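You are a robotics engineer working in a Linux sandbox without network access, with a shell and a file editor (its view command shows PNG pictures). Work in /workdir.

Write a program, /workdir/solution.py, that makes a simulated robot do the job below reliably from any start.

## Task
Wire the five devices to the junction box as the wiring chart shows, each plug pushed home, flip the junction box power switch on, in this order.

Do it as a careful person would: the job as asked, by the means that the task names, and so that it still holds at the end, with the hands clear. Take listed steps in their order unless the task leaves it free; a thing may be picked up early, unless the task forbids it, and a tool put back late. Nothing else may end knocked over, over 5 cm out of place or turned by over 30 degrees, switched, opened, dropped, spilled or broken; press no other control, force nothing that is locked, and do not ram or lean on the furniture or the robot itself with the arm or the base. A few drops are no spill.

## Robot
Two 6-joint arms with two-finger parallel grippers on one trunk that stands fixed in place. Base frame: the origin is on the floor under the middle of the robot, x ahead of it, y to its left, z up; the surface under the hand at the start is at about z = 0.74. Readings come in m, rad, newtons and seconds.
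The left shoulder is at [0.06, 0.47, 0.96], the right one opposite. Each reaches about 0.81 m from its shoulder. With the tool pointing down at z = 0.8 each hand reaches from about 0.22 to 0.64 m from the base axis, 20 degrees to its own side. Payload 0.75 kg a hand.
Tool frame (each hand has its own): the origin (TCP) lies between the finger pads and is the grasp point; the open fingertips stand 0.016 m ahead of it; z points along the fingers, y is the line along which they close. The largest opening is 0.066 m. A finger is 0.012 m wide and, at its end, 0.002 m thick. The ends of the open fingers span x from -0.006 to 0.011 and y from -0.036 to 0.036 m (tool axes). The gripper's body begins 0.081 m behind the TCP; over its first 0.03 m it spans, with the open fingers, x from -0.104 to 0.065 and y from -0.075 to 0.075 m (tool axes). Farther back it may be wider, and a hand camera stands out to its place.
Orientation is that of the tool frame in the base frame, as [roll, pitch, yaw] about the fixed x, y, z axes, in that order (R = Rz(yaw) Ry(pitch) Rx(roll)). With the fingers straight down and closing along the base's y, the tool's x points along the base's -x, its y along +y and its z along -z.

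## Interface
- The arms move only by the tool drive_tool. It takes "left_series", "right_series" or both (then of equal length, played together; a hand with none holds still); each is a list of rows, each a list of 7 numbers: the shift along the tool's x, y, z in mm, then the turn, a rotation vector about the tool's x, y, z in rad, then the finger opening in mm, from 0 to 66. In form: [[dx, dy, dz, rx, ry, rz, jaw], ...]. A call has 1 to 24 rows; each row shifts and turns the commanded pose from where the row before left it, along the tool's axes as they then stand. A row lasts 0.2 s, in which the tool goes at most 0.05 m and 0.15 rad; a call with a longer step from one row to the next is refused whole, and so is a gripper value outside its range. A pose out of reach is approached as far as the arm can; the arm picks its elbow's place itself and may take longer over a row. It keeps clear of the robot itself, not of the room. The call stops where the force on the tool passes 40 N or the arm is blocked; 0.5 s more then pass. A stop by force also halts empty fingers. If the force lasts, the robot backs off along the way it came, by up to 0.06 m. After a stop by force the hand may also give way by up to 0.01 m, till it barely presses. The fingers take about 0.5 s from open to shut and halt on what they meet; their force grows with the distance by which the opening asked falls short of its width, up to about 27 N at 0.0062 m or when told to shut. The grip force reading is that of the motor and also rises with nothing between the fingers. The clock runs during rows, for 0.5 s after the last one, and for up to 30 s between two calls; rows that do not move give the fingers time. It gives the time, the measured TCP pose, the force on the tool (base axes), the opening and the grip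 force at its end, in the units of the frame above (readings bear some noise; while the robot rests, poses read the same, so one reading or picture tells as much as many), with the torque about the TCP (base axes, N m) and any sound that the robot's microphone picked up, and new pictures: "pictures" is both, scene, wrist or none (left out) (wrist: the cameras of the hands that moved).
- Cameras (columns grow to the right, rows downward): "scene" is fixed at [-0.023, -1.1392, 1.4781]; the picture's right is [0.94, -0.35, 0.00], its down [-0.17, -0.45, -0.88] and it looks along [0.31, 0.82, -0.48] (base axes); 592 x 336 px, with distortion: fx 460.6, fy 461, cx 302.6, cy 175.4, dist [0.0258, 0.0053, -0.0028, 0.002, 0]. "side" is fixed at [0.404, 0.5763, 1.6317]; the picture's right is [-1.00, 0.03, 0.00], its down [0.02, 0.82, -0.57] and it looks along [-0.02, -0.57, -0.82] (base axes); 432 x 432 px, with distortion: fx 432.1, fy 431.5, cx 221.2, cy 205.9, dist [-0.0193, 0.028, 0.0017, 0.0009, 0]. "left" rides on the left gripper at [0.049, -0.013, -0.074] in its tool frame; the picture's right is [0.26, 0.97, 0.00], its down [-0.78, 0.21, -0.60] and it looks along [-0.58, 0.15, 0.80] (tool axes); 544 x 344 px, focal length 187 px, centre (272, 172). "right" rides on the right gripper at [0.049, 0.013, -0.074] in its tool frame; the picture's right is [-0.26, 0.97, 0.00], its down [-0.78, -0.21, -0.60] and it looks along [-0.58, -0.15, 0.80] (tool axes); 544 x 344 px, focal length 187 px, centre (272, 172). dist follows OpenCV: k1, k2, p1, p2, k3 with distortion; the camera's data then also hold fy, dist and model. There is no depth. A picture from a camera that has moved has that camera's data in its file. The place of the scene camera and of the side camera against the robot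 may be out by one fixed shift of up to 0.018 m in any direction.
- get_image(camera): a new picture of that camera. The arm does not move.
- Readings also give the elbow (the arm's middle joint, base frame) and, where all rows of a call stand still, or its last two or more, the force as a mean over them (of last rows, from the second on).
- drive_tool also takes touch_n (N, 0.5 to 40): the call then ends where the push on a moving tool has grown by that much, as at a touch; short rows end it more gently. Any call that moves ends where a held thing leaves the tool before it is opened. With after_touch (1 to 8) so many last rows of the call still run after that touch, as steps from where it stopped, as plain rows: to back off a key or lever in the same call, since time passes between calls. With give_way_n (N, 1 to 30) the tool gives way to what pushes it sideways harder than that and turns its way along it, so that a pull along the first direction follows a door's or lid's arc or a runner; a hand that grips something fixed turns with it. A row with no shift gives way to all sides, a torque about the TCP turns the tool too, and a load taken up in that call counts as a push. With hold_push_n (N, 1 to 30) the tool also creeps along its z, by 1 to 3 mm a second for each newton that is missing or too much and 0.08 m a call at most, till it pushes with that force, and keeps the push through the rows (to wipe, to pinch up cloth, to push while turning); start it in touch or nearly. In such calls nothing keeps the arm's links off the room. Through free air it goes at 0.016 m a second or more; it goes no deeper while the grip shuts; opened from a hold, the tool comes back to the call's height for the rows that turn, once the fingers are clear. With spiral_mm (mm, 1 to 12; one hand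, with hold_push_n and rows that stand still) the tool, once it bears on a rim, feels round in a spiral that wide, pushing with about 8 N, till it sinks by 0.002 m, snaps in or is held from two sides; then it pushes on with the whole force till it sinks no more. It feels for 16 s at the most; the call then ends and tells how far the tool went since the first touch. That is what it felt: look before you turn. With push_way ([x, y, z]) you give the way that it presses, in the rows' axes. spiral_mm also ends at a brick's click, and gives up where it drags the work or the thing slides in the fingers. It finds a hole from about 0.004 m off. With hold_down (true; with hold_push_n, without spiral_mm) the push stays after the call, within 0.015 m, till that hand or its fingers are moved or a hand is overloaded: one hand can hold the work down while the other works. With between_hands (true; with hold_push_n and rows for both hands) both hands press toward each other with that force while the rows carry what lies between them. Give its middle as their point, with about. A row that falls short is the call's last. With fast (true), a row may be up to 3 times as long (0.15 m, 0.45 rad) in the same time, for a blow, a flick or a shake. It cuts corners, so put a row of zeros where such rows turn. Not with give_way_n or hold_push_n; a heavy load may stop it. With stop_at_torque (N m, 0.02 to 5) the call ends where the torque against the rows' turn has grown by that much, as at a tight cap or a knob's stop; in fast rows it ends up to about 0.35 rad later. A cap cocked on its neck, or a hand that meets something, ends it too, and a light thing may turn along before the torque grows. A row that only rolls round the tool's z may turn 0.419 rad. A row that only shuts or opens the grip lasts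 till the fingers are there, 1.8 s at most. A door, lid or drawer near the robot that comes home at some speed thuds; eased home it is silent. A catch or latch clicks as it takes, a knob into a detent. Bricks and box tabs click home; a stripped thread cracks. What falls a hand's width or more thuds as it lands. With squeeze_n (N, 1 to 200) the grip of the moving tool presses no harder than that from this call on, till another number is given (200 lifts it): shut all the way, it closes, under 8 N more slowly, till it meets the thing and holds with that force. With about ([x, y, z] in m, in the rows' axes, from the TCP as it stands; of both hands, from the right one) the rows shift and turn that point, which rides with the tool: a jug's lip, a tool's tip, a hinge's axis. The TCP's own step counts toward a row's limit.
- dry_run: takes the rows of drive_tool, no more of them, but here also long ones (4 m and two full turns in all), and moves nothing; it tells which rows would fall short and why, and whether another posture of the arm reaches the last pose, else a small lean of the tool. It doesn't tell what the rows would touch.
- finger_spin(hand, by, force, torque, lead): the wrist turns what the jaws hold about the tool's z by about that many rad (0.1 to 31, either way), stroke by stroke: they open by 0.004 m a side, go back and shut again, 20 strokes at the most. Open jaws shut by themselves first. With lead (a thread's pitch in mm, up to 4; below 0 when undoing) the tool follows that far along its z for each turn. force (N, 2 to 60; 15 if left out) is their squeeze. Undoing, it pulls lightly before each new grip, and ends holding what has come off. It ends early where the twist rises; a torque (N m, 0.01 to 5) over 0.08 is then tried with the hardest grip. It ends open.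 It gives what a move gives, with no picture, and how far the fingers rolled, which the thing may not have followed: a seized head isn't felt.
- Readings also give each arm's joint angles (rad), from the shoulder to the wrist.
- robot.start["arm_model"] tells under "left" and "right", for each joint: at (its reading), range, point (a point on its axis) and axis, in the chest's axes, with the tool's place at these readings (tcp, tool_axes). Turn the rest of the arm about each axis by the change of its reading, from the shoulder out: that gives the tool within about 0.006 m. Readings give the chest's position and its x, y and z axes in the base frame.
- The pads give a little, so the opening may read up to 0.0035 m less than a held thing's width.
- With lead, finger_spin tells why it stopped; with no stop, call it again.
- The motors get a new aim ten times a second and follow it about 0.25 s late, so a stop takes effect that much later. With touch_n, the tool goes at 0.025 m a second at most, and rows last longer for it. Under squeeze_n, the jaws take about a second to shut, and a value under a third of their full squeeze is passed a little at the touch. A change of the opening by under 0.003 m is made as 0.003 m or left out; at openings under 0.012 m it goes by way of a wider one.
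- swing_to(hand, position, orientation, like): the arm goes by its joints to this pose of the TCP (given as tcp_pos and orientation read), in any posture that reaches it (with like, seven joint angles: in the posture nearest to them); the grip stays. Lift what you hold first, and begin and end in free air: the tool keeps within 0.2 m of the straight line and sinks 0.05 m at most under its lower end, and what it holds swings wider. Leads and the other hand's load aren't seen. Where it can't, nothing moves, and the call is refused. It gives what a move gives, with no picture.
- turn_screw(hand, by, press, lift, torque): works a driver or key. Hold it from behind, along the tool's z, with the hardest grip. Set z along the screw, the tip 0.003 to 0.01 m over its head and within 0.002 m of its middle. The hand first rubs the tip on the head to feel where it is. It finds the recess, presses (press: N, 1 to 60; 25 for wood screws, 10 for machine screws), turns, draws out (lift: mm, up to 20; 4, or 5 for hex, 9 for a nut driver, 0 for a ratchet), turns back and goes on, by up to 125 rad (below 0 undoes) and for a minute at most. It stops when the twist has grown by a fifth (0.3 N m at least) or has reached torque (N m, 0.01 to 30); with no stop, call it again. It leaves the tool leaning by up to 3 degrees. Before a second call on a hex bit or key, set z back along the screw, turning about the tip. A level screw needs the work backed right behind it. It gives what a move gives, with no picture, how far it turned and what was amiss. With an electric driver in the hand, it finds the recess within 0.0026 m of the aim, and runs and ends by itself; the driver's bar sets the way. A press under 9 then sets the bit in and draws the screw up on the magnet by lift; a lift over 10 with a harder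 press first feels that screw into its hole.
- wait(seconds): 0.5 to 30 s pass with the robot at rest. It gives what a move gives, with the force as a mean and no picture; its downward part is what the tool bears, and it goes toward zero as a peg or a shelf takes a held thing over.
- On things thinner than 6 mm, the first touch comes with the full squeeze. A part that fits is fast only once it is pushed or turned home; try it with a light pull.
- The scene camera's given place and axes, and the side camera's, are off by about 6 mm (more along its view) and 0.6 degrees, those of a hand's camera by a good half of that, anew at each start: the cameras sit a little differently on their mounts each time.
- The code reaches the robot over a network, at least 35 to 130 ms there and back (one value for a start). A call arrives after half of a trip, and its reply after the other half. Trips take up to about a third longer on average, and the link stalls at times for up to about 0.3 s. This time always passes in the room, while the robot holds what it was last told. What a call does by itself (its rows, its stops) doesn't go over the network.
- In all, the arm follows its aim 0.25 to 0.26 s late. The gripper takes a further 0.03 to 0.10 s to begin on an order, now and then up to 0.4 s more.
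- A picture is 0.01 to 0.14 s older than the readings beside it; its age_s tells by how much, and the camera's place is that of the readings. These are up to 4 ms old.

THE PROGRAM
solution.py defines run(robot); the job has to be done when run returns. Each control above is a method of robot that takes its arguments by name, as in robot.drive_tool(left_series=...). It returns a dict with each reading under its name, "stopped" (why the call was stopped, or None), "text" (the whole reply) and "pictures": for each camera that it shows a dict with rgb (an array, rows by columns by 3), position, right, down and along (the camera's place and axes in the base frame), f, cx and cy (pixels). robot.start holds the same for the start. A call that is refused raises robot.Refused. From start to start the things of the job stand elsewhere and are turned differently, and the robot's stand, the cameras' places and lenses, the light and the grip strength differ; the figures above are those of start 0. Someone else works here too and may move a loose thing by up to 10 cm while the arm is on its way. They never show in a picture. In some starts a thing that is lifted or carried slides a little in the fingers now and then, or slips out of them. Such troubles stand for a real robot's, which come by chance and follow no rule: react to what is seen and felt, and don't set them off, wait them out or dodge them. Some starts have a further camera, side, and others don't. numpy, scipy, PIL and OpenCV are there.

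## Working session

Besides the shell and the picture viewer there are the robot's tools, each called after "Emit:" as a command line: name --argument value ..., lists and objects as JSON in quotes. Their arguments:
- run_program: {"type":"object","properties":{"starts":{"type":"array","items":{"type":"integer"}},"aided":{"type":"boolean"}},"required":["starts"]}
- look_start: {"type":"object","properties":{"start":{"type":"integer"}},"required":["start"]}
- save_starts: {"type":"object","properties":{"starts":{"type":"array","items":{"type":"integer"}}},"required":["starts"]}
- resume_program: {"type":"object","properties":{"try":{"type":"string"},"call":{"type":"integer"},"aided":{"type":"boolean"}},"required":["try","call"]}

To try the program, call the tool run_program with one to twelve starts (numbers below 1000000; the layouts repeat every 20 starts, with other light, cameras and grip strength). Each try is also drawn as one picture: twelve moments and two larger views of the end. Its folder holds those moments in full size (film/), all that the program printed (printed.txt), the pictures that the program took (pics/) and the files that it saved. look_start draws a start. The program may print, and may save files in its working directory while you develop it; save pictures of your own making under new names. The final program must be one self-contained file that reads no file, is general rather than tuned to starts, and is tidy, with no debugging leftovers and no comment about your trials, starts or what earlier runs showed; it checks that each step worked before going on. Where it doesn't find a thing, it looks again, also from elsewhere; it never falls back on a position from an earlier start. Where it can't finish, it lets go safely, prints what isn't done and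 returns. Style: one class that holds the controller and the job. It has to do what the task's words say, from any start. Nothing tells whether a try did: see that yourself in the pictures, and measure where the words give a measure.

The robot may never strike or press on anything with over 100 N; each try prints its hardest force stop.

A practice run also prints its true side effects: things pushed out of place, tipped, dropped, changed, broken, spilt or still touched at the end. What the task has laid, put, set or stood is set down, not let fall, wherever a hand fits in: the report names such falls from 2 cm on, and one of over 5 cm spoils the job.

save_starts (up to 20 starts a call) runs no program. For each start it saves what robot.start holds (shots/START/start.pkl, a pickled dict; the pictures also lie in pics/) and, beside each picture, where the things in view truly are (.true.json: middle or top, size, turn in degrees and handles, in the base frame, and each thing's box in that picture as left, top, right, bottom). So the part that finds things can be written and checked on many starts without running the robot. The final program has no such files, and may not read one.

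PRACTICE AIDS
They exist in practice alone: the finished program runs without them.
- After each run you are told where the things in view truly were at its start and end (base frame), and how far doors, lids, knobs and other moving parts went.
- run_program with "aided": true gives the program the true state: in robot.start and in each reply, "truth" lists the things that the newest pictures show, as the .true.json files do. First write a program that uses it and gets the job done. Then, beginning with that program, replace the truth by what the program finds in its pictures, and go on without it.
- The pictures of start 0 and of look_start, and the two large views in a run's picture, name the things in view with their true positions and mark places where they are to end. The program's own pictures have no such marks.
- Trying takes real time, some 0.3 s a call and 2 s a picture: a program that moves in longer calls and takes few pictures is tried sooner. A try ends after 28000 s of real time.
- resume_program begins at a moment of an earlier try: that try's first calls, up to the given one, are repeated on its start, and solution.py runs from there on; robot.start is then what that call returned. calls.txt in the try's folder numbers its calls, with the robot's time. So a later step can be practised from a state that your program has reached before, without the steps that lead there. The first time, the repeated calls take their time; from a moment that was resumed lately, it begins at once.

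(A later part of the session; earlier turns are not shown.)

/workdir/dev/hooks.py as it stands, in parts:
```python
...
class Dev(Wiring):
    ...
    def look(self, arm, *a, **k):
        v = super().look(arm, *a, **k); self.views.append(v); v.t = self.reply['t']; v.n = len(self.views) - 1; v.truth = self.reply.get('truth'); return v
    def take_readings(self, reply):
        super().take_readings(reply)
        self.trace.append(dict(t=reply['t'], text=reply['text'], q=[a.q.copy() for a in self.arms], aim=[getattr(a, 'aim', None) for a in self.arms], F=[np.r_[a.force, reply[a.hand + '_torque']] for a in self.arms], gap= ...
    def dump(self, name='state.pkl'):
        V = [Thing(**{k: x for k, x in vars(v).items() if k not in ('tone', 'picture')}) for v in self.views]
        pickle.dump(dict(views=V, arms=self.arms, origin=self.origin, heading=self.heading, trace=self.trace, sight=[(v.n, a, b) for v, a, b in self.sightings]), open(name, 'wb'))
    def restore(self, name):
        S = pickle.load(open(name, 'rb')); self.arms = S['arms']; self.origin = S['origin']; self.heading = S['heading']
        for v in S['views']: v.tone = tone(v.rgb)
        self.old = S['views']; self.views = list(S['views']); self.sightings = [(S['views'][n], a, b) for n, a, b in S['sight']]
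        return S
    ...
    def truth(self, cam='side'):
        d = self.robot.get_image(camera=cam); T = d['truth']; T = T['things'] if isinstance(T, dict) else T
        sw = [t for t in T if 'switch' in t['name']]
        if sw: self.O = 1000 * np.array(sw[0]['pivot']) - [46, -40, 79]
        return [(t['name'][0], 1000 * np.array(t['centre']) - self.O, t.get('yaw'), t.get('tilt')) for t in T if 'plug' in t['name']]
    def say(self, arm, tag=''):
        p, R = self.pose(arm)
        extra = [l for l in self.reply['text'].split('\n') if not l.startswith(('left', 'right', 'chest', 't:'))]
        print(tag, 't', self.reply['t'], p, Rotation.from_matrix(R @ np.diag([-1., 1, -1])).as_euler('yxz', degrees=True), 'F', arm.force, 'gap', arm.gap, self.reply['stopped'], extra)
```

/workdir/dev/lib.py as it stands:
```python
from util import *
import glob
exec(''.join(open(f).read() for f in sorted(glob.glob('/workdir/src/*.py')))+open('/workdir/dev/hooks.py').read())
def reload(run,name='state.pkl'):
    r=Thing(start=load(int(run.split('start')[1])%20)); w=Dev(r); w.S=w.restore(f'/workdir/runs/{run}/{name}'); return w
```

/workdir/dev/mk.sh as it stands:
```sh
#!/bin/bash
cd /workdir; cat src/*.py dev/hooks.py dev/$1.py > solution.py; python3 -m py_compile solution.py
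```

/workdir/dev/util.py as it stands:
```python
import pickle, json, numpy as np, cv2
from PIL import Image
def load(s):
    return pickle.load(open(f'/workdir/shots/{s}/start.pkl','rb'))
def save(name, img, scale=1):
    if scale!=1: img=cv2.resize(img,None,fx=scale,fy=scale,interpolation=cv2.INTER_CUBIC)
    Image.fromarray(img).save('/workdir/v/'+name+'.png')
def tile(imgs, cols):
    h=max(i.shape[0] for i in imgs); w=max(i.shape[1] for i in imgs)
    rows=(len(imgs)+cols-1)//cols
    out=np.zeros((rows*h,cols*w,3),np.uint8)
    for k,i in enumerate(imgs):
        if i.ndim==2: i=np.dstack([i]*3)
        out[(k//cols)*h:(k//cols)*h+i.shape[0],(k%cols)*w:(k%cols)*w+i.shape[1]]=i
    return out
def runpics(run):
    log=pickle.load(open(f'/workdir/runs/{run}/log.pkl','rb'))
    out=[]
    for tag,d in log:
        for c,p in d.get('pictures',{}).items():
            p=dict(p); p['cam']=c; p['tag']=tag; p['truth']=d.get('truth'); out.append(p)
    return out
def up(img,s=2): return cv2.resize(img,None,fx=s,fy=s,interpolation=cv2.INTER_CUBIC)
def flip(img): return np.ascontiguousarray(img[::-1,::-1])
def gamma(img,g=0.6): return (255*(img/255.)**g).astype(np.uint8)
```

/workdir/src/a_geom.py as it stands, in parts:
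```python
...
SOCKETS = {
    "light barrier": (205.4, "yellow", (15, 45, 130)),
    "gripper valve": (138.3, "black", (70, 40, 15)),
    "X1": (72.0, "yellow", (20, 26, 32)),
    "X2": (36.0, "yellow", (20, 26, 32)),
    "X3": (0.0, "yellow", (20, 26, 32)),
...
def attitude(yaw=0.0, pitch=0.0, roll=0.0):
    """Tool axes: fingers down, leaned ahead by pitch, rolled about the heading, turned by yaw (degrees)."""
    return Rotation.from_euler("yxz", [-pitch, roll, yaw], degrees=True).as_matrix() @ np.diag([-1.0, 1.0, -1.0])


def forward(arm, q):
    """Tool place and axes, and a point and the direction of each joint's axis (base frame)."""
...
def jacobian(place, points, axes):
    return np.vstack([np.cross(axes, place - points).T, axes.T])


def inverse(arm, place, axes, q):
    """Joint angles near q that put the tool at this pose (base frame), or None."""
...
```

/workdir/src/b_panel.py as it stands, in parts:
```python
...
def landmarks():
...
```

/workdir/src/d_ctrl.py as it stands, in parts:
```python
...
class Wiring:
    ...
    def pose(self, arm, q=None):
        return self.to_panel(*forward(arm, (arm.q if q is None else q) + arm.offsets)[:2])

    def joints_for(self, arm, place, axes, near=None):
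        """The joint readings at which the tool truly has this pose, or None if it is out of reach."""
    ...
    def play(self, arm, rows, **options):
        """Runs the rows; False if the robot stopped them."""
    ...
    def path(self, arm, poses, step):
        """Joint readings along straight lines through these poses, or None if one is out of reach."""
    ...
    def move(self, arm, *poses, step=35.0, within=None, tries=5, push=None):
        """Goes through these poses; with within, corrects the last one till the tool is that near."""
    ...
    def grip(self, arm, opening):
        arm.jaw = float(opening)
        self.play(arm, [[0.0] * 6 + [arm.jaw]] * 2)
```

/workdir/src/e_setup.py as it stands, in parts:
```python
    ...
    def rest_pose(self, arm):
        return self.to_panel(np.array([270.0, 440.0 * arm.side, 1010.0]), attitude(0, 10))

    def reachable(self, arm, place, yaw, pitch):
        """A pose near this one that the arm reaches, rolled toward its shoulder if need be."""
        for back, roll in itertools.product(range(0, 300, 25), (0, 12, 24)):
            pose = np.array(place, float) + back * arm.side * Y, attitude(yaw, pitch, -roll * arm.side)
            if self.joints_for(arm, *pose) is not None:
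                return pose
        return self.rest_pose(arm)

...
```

Emit:
run_program --starts '[0]' --aided true

```text
start 0: the program ran to its end; ended at 62 s after 70 calls; force stops 0; side effects: fw lead2 a is still touched; picture: runs/011_start0/film.png
truly, at the start (base frame, m): yellow lead middle [0.315, 0.275, 0.743]; yellow plug middle [0.381, 0.366, 0.747], turned -67.0 degrees; yellow plug middle [0.426, 0.26, 0.747], turned -67.0 degrees; black lead middle [0.304, -0.065, 0.745]; black plug middle [0.415, -0.05, 0.748], turned -113.0 degrees; black plug middle [0.375, -0.151, 0.748], turned -110.0 degrees; yellow lead middle [0.304, -0.424, 0.743]; yellow plug middle [0.399, -0.363, 0.747], turned -88.0 degrees; yellow plug middle [0.402, -0.479, 0.747], turned -88.0 degrees; black lead middle [0.239, 0.057, 0.744]; black plug middle [0.348, 0.089, 0.748], turned -106.0 degrees; black plug middle [0.317, -0.026, 0.749], turned -105.0 degrees; yellow lead middle [0.297, -0.05, 0.743]; yellow plug middle [0.382, 0.02, 0.747], turned -83.0 degrees; yellow plug middle [0.404, -0.095, 0.747], turned -84.0 degrees; junction box power switch middle [0.516, -0.09, 0.819], turned to -7.0 degrees (shut -7.0, open 7.0)
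truly, at the end (base frame, m): yellow lead middle [0.315, 0.275, 0.743]; yellow plug middle [0.381, 0.366, 0.747], turned -67.0 degrees; yellow plug middle [0.426, 0.26, 0.747], turned -67.0 degrees; black lead middle [0.304, -0.065, 0.745]; black plug middle [0.415, -0.05, 0.748], turned -113.0 degrees; black plug middle [0.375, -0.151, 0.748], turned -110.0 degrees; yellow lead middle [0.337, -0.334, 0.756]; yellow plug middle [0.44, -0.256, 0.786], turned -90.0 degrees; yellow plug middle [0.4, -0.466, 0.747], turned -132.0 degrees; black lead middle [0.239, 0.057, 0.744]; black plug middle [0.348, 0.089, 0.748], turned -106.0 degrees; black plug middle [0.317, -0.026, 0.749], turned -105.0 degrees; yellow lead middle [0.297, -0.05, 0.743]; yellow plug middle [0.382, 0.02, 0.747], turned -83.0 degrees; yellow plug middle [0.404, -0.095, 0.747], turned -84.0 degrees; junction box power switch middle [0.516, -0.09, 0.819], turned to -7.0 degrees (shut -7.0, open 7.0)
truly, parts that move: junction box power switch turns from -7 (shut) to 7 (open) degrees: -7 at the start, -7 to -7 on the way, -7 at the end
True
marks [13, 19, 11, 6, 3, 2, 6, 20, 18, 13, 6, 3, 3, 6] [0.23 0.66 1.13] [468.73 -49.59 739.42] 0.42
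  left [-0.77 -0.06  0.1   1.22  1.2  -1.98] [ 48.36 -14.58 -73.94] [ 0.09 -0.38 -0.11 -3.33 -0.53  1.18]
  right [ 2.11  0.24 -0.07 -4.85 -0.92  2.55] [ 47.01  19.51 -73.73] [ 0.52  0.41 -0.09  2.1   2.34 -0.07]
calibrated at 37.0
above t 40.1 [ -78.41 -313.77   43.98] [-24.68   0.42   1.5 ] F [1.2 1.3 1. ] gap 30.0 None []
above t 41.1 [ -77.33 -313.56   25.84] [-25.19   0.34   1.54] F [-0.8 -1.2  1. ] gap 30.0 None []
down t 42.1 [ -76.89 -313.08   18.36] [-24.82   0.14   1.88] F [-1.1 -1.3  1.4] gap 30.0 None []
shut t 43.3 [ -76.26 -313.56   18.64] [-25.02   0.06   1.71] F [-1.8 -0.2  2.1] gap 12.200000000000001 None []
lifted t 44.8 [ -77.49 -312.78   68.42] [-24.91   0.01   1.92] F [ 0.1 -0.5 -0.3] gap 12.200000000000001 None []
[(array([ -73., -313.,   57.]), -88.0, 90)]
near 5 t 51.0 [ -59.33 -203.68   59.08] [-25.02   0.3    0.27] F [ 0.3 -0.5  0.1] gap 12.200000000000001 None []
[0.15 0.5  0.36] [(array([ -54., -204.,   47.]), -90.0, 90)]
near 3 t 54.0 [ -50.38 -205.18   57.99] [-25.04  -0.03   0.23] F [ 0.1 -0.9 -1.1] gap 12.200000000000001 None []
[ 1.16 -0.52  0.91] [(array([ -45., -206.,   46.]), -90.0, 90)]
near 5 t 58.8 [ -40.88 -205.55   58.83] [-24.93  -0.12  -0.06] F [ 2.7  1.3 -2.5] gap 12.200000000000001 None []
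[0.19 1.15 1.81] [(array([ -36., -206.,   46.]), -90.0, 90)]
near 3 t 61.8 [ -34.67 -205.7    58.32] [-24.88  -0.02  -0.02] F [ 0.3  0.  -1.8] gap 12.200000000000001 None []
[ 1.4  -1.16  1.86] [(array([ -30., -206.,   46.]), -90.0, 90)]
```

```bash
cd /workdir; cat >> dev/hooks.py <<'EOF'
def resume(robot, run, name='state.pkl', O=None):
    w = Dev.__new__(Dev); w.robot = robot; w.marks = landmarks(); w.trace = []
    w.restore('/workdir/runs/%s/%s' % (run, name)); w.take_readings(robot.start); w.O = None if O is None else np.array(O, float)
    return w
EOF
cat > dev/e11.py <<'EOF'
def run(robot):
    w = resume(robot, '011_start0', O=[470, -50, 740]); arm = w.arms[1]
    R = attitude(0, 25); p = np.array([-27., SOCKETS['pressure switch'][0], 58.2])
    held = lambda: [t[1:] for t in w.truth(arm.hand) if t[1][2] > 20]
    w.move(arm, (p, R), step=4); w.say(arm, 'touch'); print(held())
    for f in (3, 6, 10, 15, 20, 25, 30, 34):
        p[0] = w.pose(arm)[0][0] + 1.5
        w.move(arm, (p, R), step=4, push=f * X); w.play(arm, [[0.] * 7] * 2); w.say(arm, 'push %d' % f); print('   ', held(), 'lead', (inverse(arm, *arm.aim, arm.q) - arm.q) * 1000,
           'tau', jacobian(*[forward(arm, arm.q)[i] * s for i, s in ((0, .001), (2, .001), (3, 1))]).T @ w.trace[-1]['F'][1])
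        if w.reply['stopped']: break
    w.look(arm)
    w.move(arm, w.pose(arm)); w.say(arm, 'relax')
    w.grip(arm, 22); w.look(arm); w.say(arm, 'open'); print(held())
    p, R = w.pose(arm); w.move(arm, (p + [-10, 0, 50], R)); w.look(arm); print(held())
    w.dump()
EOF
dev/mk.sh e11
```

```text
(no output)
```

Emit:
resume_program --try "011_start0" --call 70 --aided true

```text
start 0: the program ran to its end; ended at 81 s after 34 calls; force stops 0; side effects: none; picture: runs/012_start0/film.png
truly, at the start (base frame, m): yellow lead middle [0.315, 0.275, 0.743]; yellow plug middle [0.381, 0.366, 0.747], turned -67.0 degrees; yellow plug middle [0.426, 0.26, 0.747], turned -67.0 degrees; black lead middle [0.304, -0.065, 0.745]; black plug middle [0.415, -0.05, 0.748], turned -113.0 degrees; black plug middle [0.375, -0.151, 0.748], turned -110.0 degrees; yellow lead middle [0.304, -0.424, 0.743]; yellow plug middle [0.399, -0.363, 0.747], turned -88.0 degrees; yellow plug middle [0.402, -0.479, 0.747], turned -88.0 degrees; black lead middle [0.239, 0.057, 0.744]; black plug middle [0.348, 0.089, 0.748], turned -106.0 degrees; black plug middle [0.317, -0.026, 0.749], turned -105.0 degrees; yellow lead middle [0.297, -0.05, 0.743]; yellow plug middle [0.382, 0.02, 0.747], turned -83.0 degrees; yellow plug middle [0.404, -0.095, 0.747], turned -84.0 degrees; junction box power switch middle [0.516, -0.09, 0.819], turned to -7.0 degrees (shut -7.0, open 7.0)
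truly, at the end (base frame, m): yellow lead middle [0.315, 0.275, 0.743]; yellow plug middle [0.381, 0.366, 0.747], turned -67.0 degrees; yellow plug middle [0.426, 0.26, 0.747], turned -67.0 degrees; black lead middle [0.304, -0.065, 0.745]; black plug middle [0.415, -0.05, 0.748], turned -113.0 degrees; black plug middle [0.375, -0.151, 0.748], turned -110.0 degrees; yellow lead middle [0.346, -0.331, 0.756]; yellow plug middle [0.456, -0.255, 0.786], turned -90.0 degrees; yellow plug middle [0.4, -0.465, 0.747], turned -134.0 degrees; black lead middle [0.239, 0.057, 0.744]; black plug middle [0.348, 0.089, 0.748], turned -106.0 degrees; black plug middle [0.317, -0.026, 0.749], turned -105.0 degrees; yellow lead middle [0.297, -0.05, 0.743]; yellow plug middle [0.382, 0.02, 0.747], turned -83.0 degrees; yellow plug middle [0.404, -0.095, 0.747], turned -84.0 degrees; junction box power switch middle [0.516, -0.09, 0.819], turned to -7.0 degrees (shut -7.0, open 7.0)
truly, parts that move: junction box power switch turns from -7 (shut) to 7 (open) degrees: -7 at the start, -7 to -7 on the way, -7 at the end
touch t 62.9 [ -28.36 -204.47   58.93] [-25.09  -0.17   0.21] F [-2.9 -1.5  0.9] gap 12.200000000000001 None []
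[(array([ -23., -205.,   47.]), -90.0, 88)]
push 3 t 64.6 [ -26.91 -204.82   59.22] [-24.85  -0.01   0.25] F [-5.1 -1.  -0.2] gap 12.200000000000001 None []
    [(array([ -22., -205.,   47.]), -90.0, 88)] lead [-15.52  -8.33 -21.06  -6.2   -5.22  -2.25] tau [ 0.65  0.89  2.06  0.3   0.65 -0.01]
push 6 t 66.4 [ -24.86 -204.47   59.12] [-24.97   0.2    0.06] F [-8.9 -2.2 -0.7] gap 12.200000000000001 None []
    [(array([ -20., -205.,   47.]), -90.0, 88)] lead [-22.11 -11.   -25.02 -10.34  -5.56   1.02] tau [ 0.99  1.73  3.77  0.54  1.17 -0.01]
push 10 t 68.1 [ -23.49 -204.33   58.93] [-24.87   0.08  -0.01] F [-11.8  -2.4  -0.4] gap 12.200000000000001 None []
    [(array([ -19., -205.,   47.]), -90.0, 88)] lead [-33.47 -13.33 -31.04 -15.29 -10.98  -0.37] tau [1.46 2.08 4.8  0.77 1.53 0.01]
push 15 t 70.1 [ -19.03 -204.53   58.89] [-25.13   0.53   0.04] F [-15.4   0.7  -3.5] gap 12.200000000000001 None []
    [(array([ -14., -205.,   47.]), -90.0, 88)] lead [-38.04 -19.05 -35.08 -21.36  -8.57   4.25] tau [3.4  3.73 6.23 1.22 1.48 0.01]
push 20 t 71.8 [ -18.52 -203.82   59.09] [-24.64   0.38   0.58] F [-25.6  -2.8   1.4] gap 12.200000000000001 None []
    [(array([ -14., -205.,   47.]), -90.0, 88)] lead [-54.28 -15.61 -49.86 -41.4  -15.67  16.27] tau [4.1  3.14 9.12 1.55 2.88 0.02]
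push 25 t 73.7 [ -18.12 -204.1    57.99] [-24.76   0.29   0.08] F [-30.9  -3.7  -0.5] gap 12.200000000000001 None []
    [(array([ -14., -205.,   46.]), -90.0, 89)] lead [-63.24 -21.54 -57.84 -34.25 -23.23   1.33] tau [ 4.74  4.91 11.75  2.05  3.62  0.09]
push 30 t 75.5 [ -17.24 -203.83   57.77] [-24.7    0.38   0.12] F [-34.7  -2.9   0.1] gap 12.200000000000001 None []
    [(array([ -14., -205.,   46.]), -90.0, 90)] lead [-79.01 -25.61 -63.49 -44.87 -28.12   7.22] tau [ 5.87  5.26 12.89  2.31  3.95  0.05]
push 34 t 77.2 [ -16.74 -203.8    57.68] [-24.75   0.27   0.3 ] F [-34.8  -3.5  -1.2] gap 12.200000000000001 None []
    [(array([ -14., -205.,   46.]), -90.0, 90)] lead [-89.49 -27.54 -71.35 -44.31 -32.47   5.2 ] tau [ 5.6   5.97 13.46  2.38  4.18  0.09]
relax t 78.3 [ -16.9  -204.75   58.27] [-24.7    0.21   0.39] F [-0.1  1.4  3.9] gap 12.200000000000001 None []
open t 79.5 [ -16.39 -204.14   58.35] [-24.74   0.46   0.51] F [ 0.8  2.  -0.2] gap 22.1 None []
[(array([ -14., -205.,   46.]), -90.0, 90)]
[(array([ -14., -205.,   46.]), -90.0, 90)]
```

```bash
cd /workdir; python3 - <<'EOF'
import pickle
from types import SimpleNamespace
S=pickle.load(open('runs/012_start0/state.pkl','rb'))
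for t in S['trace'][7:11]: print(t['t'], t['text'].replace('\n',' | ')[-900:]); print()
EOF
ls runs/012_start0/pics | head -30
```

```text
68.1 | left_tcp_pos: [0.2739, 0.4448, 1.009] | left_orientation: [3.133, 0.197, -3.119] | left_wrist_force: [-0.3, -0.6, 0.6] | left_mean force: [0.18, -0.49, 0.05] | left_torque: [-0.01, 0.0, -0.01] | left_finger_gap: 0.0659 | left_grasp_force: 0.0 | left_joint angles: [0.159, -0.602, 0.0, 2.293, -0.047, 1.258, 0.194] | left_elbow: [-0.0588, 0.489, 1.2411] | right_tcp_pos: [0.4476, -0.2681, 0.7968] | right_orientation: [3.124, 0.398, 3.075] | right_wrist_force: [-11.8, -2.4, -0.4] | right_mean force: [-12.07, -1.2, -1.17] | right_torque: [0.05, 0.13, 0.01] | right_finger_gap: 0.0122 | right_grasp_force: 27.1 | right_joint angles: [0.581, 0.421, 0.0, 2.016, -0.553, 0.431, 1.115] | right_elbow: [0.2079, -0.3731, 1.21] | right joints allow a turn about the tool's z of: [1.92, -4.189] | chest position: [-0.0003, -0.0, 0.96] | chest axes: [[1.0, 0.0, 0.0002], [0.0, 1.0, 0.0], [-0.0002, 0.0, 1.0]]

69.1 t: 69.1 | left_tcp_pos: [0.2739, 0.4448, 1.009] | left_orientation: [3.133, 0.197, -3.119] | left_wrist_force: [0.1, 0.8, 0.2] | left_torque: [0.01, 0.0, 0.02] | left_finger_gap: 0.0659 | left_grasp_force: 0.0 | left_joint angles: [0.159, -0.602, 0.0, 2.293, -0.047, 1.258, 0.194] | left_elbow: [-0.0588, 0.489, 1.2411] | right_tcp_pos: [0.4517, -0.2684, 0.7969] | right_orientation: [3.116, 0.402, 3.073] | right_wrist_force: [-12.2, 0.9, -4.2] | right_torque: [0.05, 0.23, 0.05] | right_finger_gap: 0.0122 | right_grasp_force: 27.3 | right_joint angles: [0.572, 0.426, 0.0, 2.009, -0.546, 0.421, 1.103] | right_elbow: [0.21, -0.374, 1.209] | right joints allow a turn about the tool's z of: [1.92, -4.189] | chest position: [-0.0002, -0.0, 0.96] |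 chest axes: [[1.0, 0.0, 0.0002], [0.0, 1.0, 0.0], [-0.0002, 0.0, 1.0]] | heard: snap

70.1 1 | left_tcp_pos: [0.2739, 0.4448, 1.009] | left_orientation: [3.133, 0.197, -3.119] | left_wrist_force: [0.7, 0.4, 0.3] | left_mean force: [0.08, -0.31, -0.18] | left_torque: [-0.04, -0.03, 0.0] | left_finger_gap: 0.0659 | left_grasp_force: 0.0 | left_joint angles: [0.159, -0.602, 0.0, 2.293, -0.047, 1.258, 0.194] | left_elbow: [-0.0588, 0.489, 1.2411] | right_tcp_pos: [0.4522, -0.2684, 0.7968] | right_orientation: [3.115, 0.403, 3.072] | right_wrist_force: [-15.4, 0.7, -3.5] | right_mean force: [-13.93, 0.33, -4.21] | right_torque: [0.07, 0.21, 0.02] | right_finger_gap: 0.0122 | right_grasp_force: 26.1 | right_joint angles: [0.572, 0.426, 0.0, 2.009, -0.552, 0.419, 1.11] | right_elbow: [0.2099, -0.3739, 1.208] | right joints allow a turn about the tool's z of: [1.92, -4.189] | chest position: [-0.0003, -0.0, 0.96] | chest axes: [[1.0, 0.0, 0.0003], [0.0, 1.0, 0.0], [-0.0003, 0.0, 1.0]]

70.8 t: 70.8 | left_tcp_pos: [0.2739, 0.4448, 1.009] | left_orientation: [3.133, 0.197, -3.119] | left_wrist_force: [0.5, -0.2, -0.1] | left_torque: [0.01, -0.01, 0.03] | left_finger_gap: 0.0659 | left_grasp_force: 0.0 | left_joint angles: [0.159, -0.602, 0.0, 2.293, -0.047, 1.258, 0.194] | left_elbow: [-0.0588, 0.489, 1.2411] | right_tcp_pos: [0.4525, -0.2681, 0.7966] | right_orientation: [3.119, 0.395, 3.088] | right_wrist_force: [-25.2, -3.4, 1.2] | right_torque: [0.05, 0.01, -0.06] | right_finger_gap: 0.0122 | right_grasp_force: 26.8 | right_joint angles: [0.569, 0.428, 0.0, 2.002, -0.522, 0.426, 1.066] | right_elbow: [0.211, -0.374, 1.208] | right joints allow a turn about the tool's z of: [1.92, -4.014] | chest position: [-0.0005, -0.0, 0.96] | chest axes: [[1.0, 0.0, 0.0005], [0.0, 1.0, 0.0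], [-0.0005, 0.0, 1.0]]

081_right.json
081_right.png
083_right.json
083_right.png
087_right.json
087_right.png
090_right.json
090_right.png
093_right.json
093_right.png
097_right.json
097_right.png
100_right.json
100_right.png
103_right.json
103_right.png
107_right.json
107_right.png
110_right.json
110_right.png
111_right.json
111_right.png
114_right.json
114_right.png
115_right.json
115_right.png
118_right.json
118_right.png
119_right.json
119_right.png
```

View /workdir/runs/012_start0/film.png

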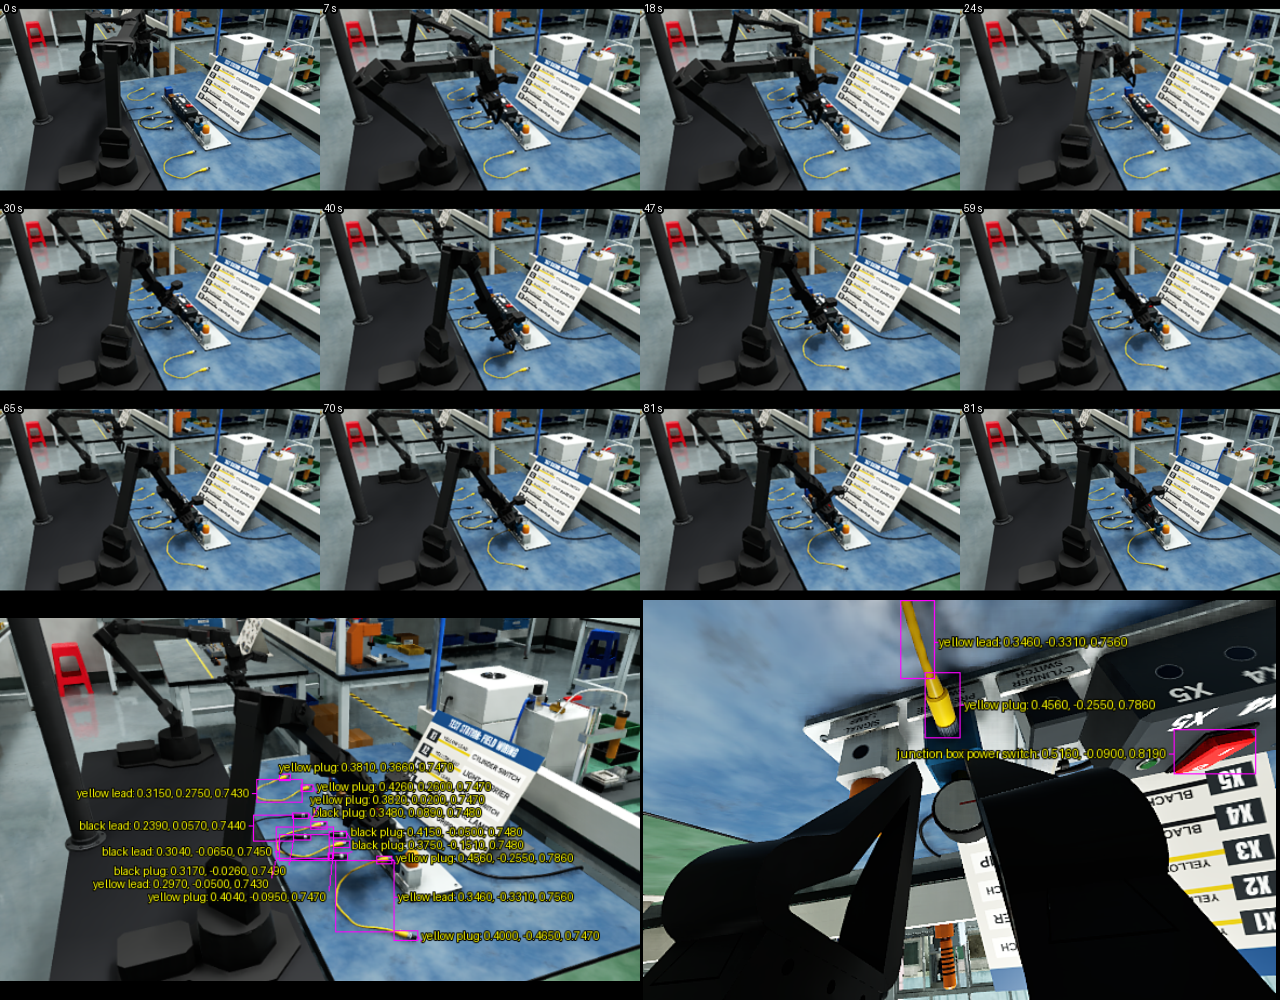

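```bash
cd /workdir/dev; cat >> lib.py <<'EOF'
def layout(s):
    T=json.load(open(f'/workdir/shots/{s}/pics/000_scene.true.json'))
    import os
    best=None
    for cam in ('side','scene','left','right'):
        f=f'/workdir/shots/{s}/pics/000_{cam}.true.json'
        if os.path.exists(f):
            T=json.load(open(f)); T=T['things'] if isinstance(T,dict) else T
            if best is None or len(T)>len(best): best=T
    return best
EOF
python3 - <<'EOF'
from lib import *
T=layout(0); print(T[0],T[1],T[-1])
print([len(layout(s)) for s in range(20)])
EOF
```

```text
{'name': 'yellow lead', 'centre': [0.315, 0.275, 0.743], 'corners': [[0.406, 0.251, 0.747], [0.361, 0.358, 0.747], [0.265, 0.301, 0.742], [0.314, 0.217, 0.742]], 'top_z': 0.747, 'box': [218, 299, 289, 370]} {'name': 'yellow plug', 'centre': [0.381, 0.366, 0.747], 'size': [0.013, 0.013, 0.048], 'yaw': -67.0, 'tilt': 90, 'foot_top_z': [0.74, 0.753], 'box': [220, 369, 243, 382]} {'name': 'junction box power switch', 'centre': [0.516, -0.09, 0.819], 'handles': [[0.506, -0.09, 0.825]], 'moves': 'turns', 'axis': [0.0, -1.0, 0.0], 'pivot': [0.516, -0.09, 0.819], 'now': -7.0, 'shut_open': [-7.0, 7.0], 'box': [159, 165, 175, 174]}
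[16, 16, 16, 16, 16, 16, 16, 16, 16, 16, 16, 16, 16, 16, 16, 16, 16, 16, 16, 16]
```

```bash
cd /workdir/dev; cat > reach.py <<'EOF'
from lib import *
for s in range(20):
    T=layout(s); w=Dev(Thing(start=load(s))); w.origin=1000*np.array(T[-1]['pivot'])-[46,-40,79]
    leads=[]
    for i in range(0,15,3):
        P=sorted([(1000*np.array(t['centre'])-w.origin,t['yaw']+90) for t in T[i+1:i+3]],key=lambda p:-p[0][1]); leads.append((T[i]['name'][0],P))
    leads.sort(key=lambda l:-(l[1][0][0][1]+l[1][1][0][1]))
    Y_=[l for l in leads if l[0]=='y']; B=[l for l in leads if l[0]=='b']
    out=[]
    for l,(a,b) in zip(Y_+B,[('light barrier','X2'),('X1','cylinder switch'),('X3','pressure switch'),('gripper valve','X5'),('X4','signal lamp')]):
        for (c,h),n in zip(l[1],(a,b)):
            d=np.array([np.cos(np.radians(h)),np.sin(np.radians(h)),0]); r=''
            for arm in w.arms:
                g=any(w.joints_for(arm,c-6*d+[0,0,12],attitude(h,th)) is not None for th in (20,))
                ro=[ro for ro in (0,8,15,22) if w.joints_for(arm,[-15,SOCKETS[n][0],58],attitude(0,20,-ro*arm.side)) is not None]
                r+=('g' if g else '-')+(str(ro[0]//7) if ro else '-')
            ok=('-' not in r[:2]) or ('-' not in r[2:])
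            out.append(f"{c[0]:4.0f},{c[1]:4.0f} {r}{' ' if ok else '!'}")
    print(f'{s:2d}',w.origin[:2].astype(int),'|'.join(out))
EOF
python3 reach.py
```

```text
 0 [470 -50]  -89, 416 g0-- | -44, 310 g0-0 | -88,  70 g0g0 | -66, -45 --g0 | -71,-313 -2g0 | -68,-429 --g0 |-122, 139 g0-3 |-153,  24 g-g0 | -55,   0 g3g0 | -95,-101 --g0 
 1 [470  50]  -90, 425 g0-- | -26, 328 g0-3 | -82,  66 g0-- | -60, -48 g3g0 |-151,-197 -0g2 |-126,-311 --g0 |-109, 227 g0-- |-141, 116 g0-0 | -79,-109 -0g0 | -58,-223 --g0 
 2 [470  50]  -47, 301 g0-- | -54, 185 g0-3 |-111,  54 g0g- | -57, -48 g3g0 | -89,-264 -0g2 | -83,-380 --g0 |-119, 215 g0-- | -66, 112 g0-0 |-127,-112 g0g0 | -96,-224 --g0 
 3 [470  50] -141, 367 g0-- |-112, 254 g0-3 | -52,  71 g0-- | -97, -36 g3g0 | -59,-295 -0g2 |-114,-397 --g0 |-108, 127 g0-- |-131,  17 g0g0 | -60,-115 -0g0 | -80,-230 --g0 
 4 [470  50]   -8, 411 g0-- |  40, 306 g0-3 | -48,  62 g0-- | -50, -54 g3g0 |-121,-174 -0g2 |-110,-289 --g0 | -89, 138 g0-- |-126,  28 g0-0 |-122, -16 g0g0 | -92,-130 --g0 
 5 [470 150]  -53, 423 g0-- |  11, 326 g0-- | -96,  57 g0-- | -97, -59 g0-0 | -79,-299 -0g-!| -73,-415 -2g0 | -61, 132 g0-- | -81,  18 g0-3 |-151,   1 g0-- | -95,-101 g-g0 
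 6 [470 100]  -23, 411 g0-- | -88, 315 g0-- | -90,  81 g0-- | -85, -35 g1g0 |-102,-199 -0g-!|-106,-315 --g0 | -86, 235 g0-- | -94, 119 g0-1 | -89,   3 g0-2 | -84,-112 g-g0 
 7 [470 100]   -6, 439 g0-- |  47, 336 g0-- | -92,  41 g0-- | -78, -61 g1g0 | -61,-265 -0g-!| -37,-378 --g0 |-120, 208 g0-- |-136, 111 g0-1 | -69,  -7 g0-2 |-163, -99 g-g0 
 8 [520 100]  -44, 403 g0-- | -93, 297 g0-- | -57,  32 g0-- | -63, -84 g3g0 |-171,-161 g0g- |-168,-277 --g0 |-111, 210 g0-- | -70, 102 g0-2 | -98, -21 g0-- | -82,-136 --g0 
 9 [470   0]  -29, 364 g0-- | -83, 261 g0-1 | -81,  47 g0g3 | -78, -69 --g0 | -48,-182 -0g0 | -66,-297 --g0 | -65, 101 g0-- |-107,  -7 g2g0 |-120,-101 -1g0 |-127,-219 --g0 
10 [520  50] -106, 299 g0-- |-138, 188 g0-- | -77,  78 g0-- | -73, -37 g-g0 | -76,-289 -0g3 | -41,-399 --g0 |-126, 107 g0-- | -60,  14 g2-0 |-106,-106 -1g2 | -87,-220 --g0 
11 [520 100] -143, 389 g0-- |-169, 276 g0-- | -96,  40 g0-- | -86, -76 g3g0 |-104,-188 -0g-!| -66,-298 --g0 |-133, 200 g0-- |-171,  90 g0-2 | -93,   2 g0-- | -85,-114 g-g0 
12 [520  50] -107, 253 g0-- |-107, 137 g0-- | -81,  60 g0-- | -85, -56 g-g0 | -80,-307 -0g3 |-123,-414 --g0 |-122, 216 g0-- |-115, 103 g2-0 |-117,   3 g0g2 | -68,-102 --g0 
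13 [470  50]  -41, 383 g0-- | -80, 273 g0-3 | -86,  51 g0-- | -55, -62 g3g0 | -54,-238 -0g2 | -54,-354 --g0 |-111, 208 g0-- |-136,  94 g0-0 | -80,-112 g0g0 |-126,-217 --g0 
14 [470   0] -117, 382 g0-- |-122, 266 g0-1 | -57,  54 g0-3 | -62, -62 --g0 |-107,-200 -0g0 | -58,-305 --g0 | -73, 219 g0-- |-137, 122 g3-0 |-112, -27 g1g0 |-111,-144 --g0 
15 [520 100]   61, 422 g0-- |  66, 306 g0-- | -61,  51 g0-- | -59, -64 g3-0 |-131,-284 -0g-!|-146,-399 --g0 | -61, 128 g0-- | -53,  13 g0-2 |-133, -25 g0g- |-110,-143 --g0 
16 [520 -50] -114, 379 g0-- | -58, 277 g2-1 | -81,  44 g0g2 |-134, -59 --g0 | -59,-300 -3g0 | -15,-407 --g0 | -79, 219 g0-- | -91, 103 g--0!| -95,-127 --g0 |-132,-237 --g0 
17 [470  50]  -64, 379 g0-- |-115, 275 g0-3 | -69, -70 g0g- | -56,-185 -3g0 |-150,-254 -0g2 |-100,-359 --g0 | -75, 223 g0-- |-114, 114 g0-0 |-122, -16 g0g0 |-120,-129 g-g0 
18 [470  50] -110, 292 g0-- | -86, 178 g0-3 |-106,  82 g0-- | -90, -38 g3g0 | -59,-287 -0g2 | -37,-401 --g0 | -71, 124 g0-- |-127,   2 g0-0 | -94, -95 g0g0 | -77,-210 --g0 
19 [520 150]  -94, 388 g0-- | -83, 273 g0-- | -57,  58 g0-- | -58, -58 g1-1 | -79,-274 -0g-!| -25,-377 -3g0 |-112, 116 g0-- |-152,  -9 g0-- | -34, -44 g0-- |-121,-101 g--0!
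```

```bash
cd /workdir; grep -n " 37\.[0-9] s" runs/011_start0/calls.txt; cat > dev/e12.py <<'EOF'
def run(robot):
    w = resume(robot, '011_start0', 'calib.pkl', O=[470, -50, 740]); L, R = w.arms; w.views = []; w.sightings = []
    for arm, ys in ((L, (480, 330, 180, 60)), (R, (-440, -300, -160, -20))):
        for y in ys:
            for x, z, pitch in ((-110, 170, -15),):
                print(arm.hand, y, w.move(arm, w.reachable(arm, (x, y + 50, z), 0, pitch))); w.say(arm); w.look(arm)
        w.move(arm, w.rest_pose(arm))
    R.jaw = 14
    print(w.move(L, ((-170, 230, 260), attitude(-70, 10)), ((-170, 150, 230), attitude(-90, 55))))
    for yaw in (0, 45, 90, -45):
        print(w.move(R, ((-170, -40, 170), attitude(yaw, 0))))
        v = w.look(L); v.other = w.pose(R); v.ogap = R.gap
    w.dump()
EOF
dev/mk.sh e12
```

```text
34:34 37.0 s drive_tool
35:35 37.8 s get_image
```

Emit:
resume_program --try "011_start0" --call 34 --aided true

```text
start 0: the program crashed; ended at 55 s after 18 calls; force stops 0; side effects: none; picture: runs/013_start0/film.png
truly, at the start (base frame, m): yellow lead middle [0.315, 0.275, 0.743]; yellow plug middle [0.381, 0.366, 0.747], turned -67.0 degrees; yellow plug middle [0.426, 0.26, 0.747], turned -67.0 degrees; black lead middle [0.304, -0.065, 0.745]; black plug middle [0.415, -0.05, 0.748], turned -113.0 degrees; black plug middle [0.375, -0.151, 0.748], turned -110.0 degrees; yellow lead middle [0.304, -0.424, 0.743]; yellow plug middle [0.399, -0.363, 0.747], turned -88.0 degrees; yellow plug middle [0.402, -0.479, 0.747], turned -88.0 degrees; black lead middle [0.239, 0.057, 0.744]; black plug middle [0.348, 0.089, 0.748], turned -106.0 degrees; black plug middle [0.317, -0.026, 0.749], turned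 -105.0 degrees; yellow lead middle [0.297, -0.05, 0.743]; yellow plug middle [0.382, 0.02, 0.747], turned -83.0 degrees; yellow plug middle [0.404, -0.095, 0.747], turned -84.0 degrees; junction box power switch middle [0.516, -0.09, 0.819], turned to -7.0 degrees (shut -7.0, open 7.0)
truly, at the end (base frame, m): yellow lead middle [0.315, 0.275, 0.743]; yellow plug middle [0.381, 0.366, 0.747], turned -67.0 degrees; yellow plug middle [0.426, 0.26, 0.747], turned -67.0 degrees; black lead middle [0.304, -0.065, 0.745]; black plug middle [0.415, -0.05, 0.748], turned -113.0 degrees; black plug middle [0.375, -0.151, 0.748], turned -110.0 degrees; yellow lead middle [0.304, -0.424, 0.743]; yellow plug middle [0.399, -0.363, 0.747], turned -88.0 degrees; yellow plug middle [0.402, -0.479, 0.747], turned -88.0 degrees; black lead middle [0.239, 0.057, 0.744]; black plug middle [0.348, 0.089, 0.748], turned -106.0 degrees; black plug middle [0.317, -0.026, 0.749], turned -105.0 degrees; yellow lead middle [0.297, -0.05, 0.743]; yellow plug middle [0.382, 0.02, 0.747], turned -83.0 degrees; yellow plug middle [0.404, -0.095, 0.747], turned -84.0 degrees; junction box power switch middle [0.516, -0.09, 0.819], turned to -7.0 degrees (shut -7.0, open 7.0)
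truly, parts that move: junction box power switch turns from -7 (shut) to 7 (open) degrees: -7 at the start, -7 to -7 on the way, -7 at the end
left 480 True
 t 38.5 [-113.46  530.7   169.86] [14.66 -0.17 -0.27] F [-2.1 -0.3  0.3] gap 65.9 None []
left 330 True
 t 40.1 [-112.57  380.92  169.53] [15.13  0.11 -0.19] F [-1.4  0.7 -0.5] gap 65.9 None []
left 180 True
 t 41.7 [-110.21  231.56  170.42] [15.21  0.27 -0.23] F [-1.3  1.9  0.4] gap 65.9 None []
left 60 True
 t 43.1 [-112.2   111.59  172.09] [15.16  0.38 -0.27] F [-2.5  2.9  0.2] gap 65.9 None []
right -440 True
 t 47.4 [-110.27 -388.32  171.  ] [14.74  0.14  0.24] F [-0.9  0.4 -0.5] gap 65.9 None []
right -300 True
 t 48.8 [-111.92 -251.45  172.52] [15.05  0.07  0.21] F [-3.  -0.9  0.1] gap 65.9 None []
right -160 True
 t 50.4 [-110.79 -113.48  169.29] [15.25  0.08 -0.15] F [-2.  -1.9  0. ] gap 65.9 None []
right -20 True
 t 52.0 [-111.99   32.58  168.97] [15.08 -0.04 -0.06] F [-4.  -4.4 -0.9] gap 65.9 None []
Traceback (most recent call last):
  File "solution.py", line 647, in run
    print(w.move(L, ((-170, 230, 260), attitude(-70, 10)), ((-170, 150, 230), attitude(-90, 55))))
          ~~~~~~^^^^^^^^^^^^^^^^^^^^^^^^^^^^^^^^^^^^^^^^^^^^^^^^^^^^^^^^^^^^^^^^^^^^^^^^^^^^^^^^^
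  File "solution.py", line 533, in move
    joints = self.path(arm, poses, step)
  File "solution.py", line 522, in path
    count = max(1, int(np.ceil(max(np.linalg.norm(place - start) / step, np.linalg.norm(turn) / (step / 300)))))
                                                  ~~~~~~^~~~~~~
TypeError: unsupported operand type(s) for -: 'tuple' and 'tuple'
```

```bash
cd /workdir/dev; cat > v1.py <<'EOF'
from lib import *
w=reload('013_start0')
save('a',tile([flip(v.rgb) for v in w.views[:8]],2))
save('b',tile([flip(gamma(v.rgb,0.5)) for v in w.views[8:]],2),1.4)
EOF
python3 v1.py
```

```text
Traceback (most recent call last):
  File "/workdir/dev/v1.py", line 2, in <module>
    w=reload('013_start0')
  File "/workdir/dev/lib.py", line 5, in reload
    r=Thing(start=load(int(run.split('start')[1])%20)); w=Dev(r); w.S=w.restore(f'/workdir/runs/{run}/{name}'); return w
                                                                      ~~~~~~~~~^^^^^^^^^^^^^^^^^^^^^^^^^^^^^^^
  File "<string>", line 618, in restore
FileNotFoundError: [Errno 2] No such file or directory: '/workdir/runs/013_start0/state.pkl'
```

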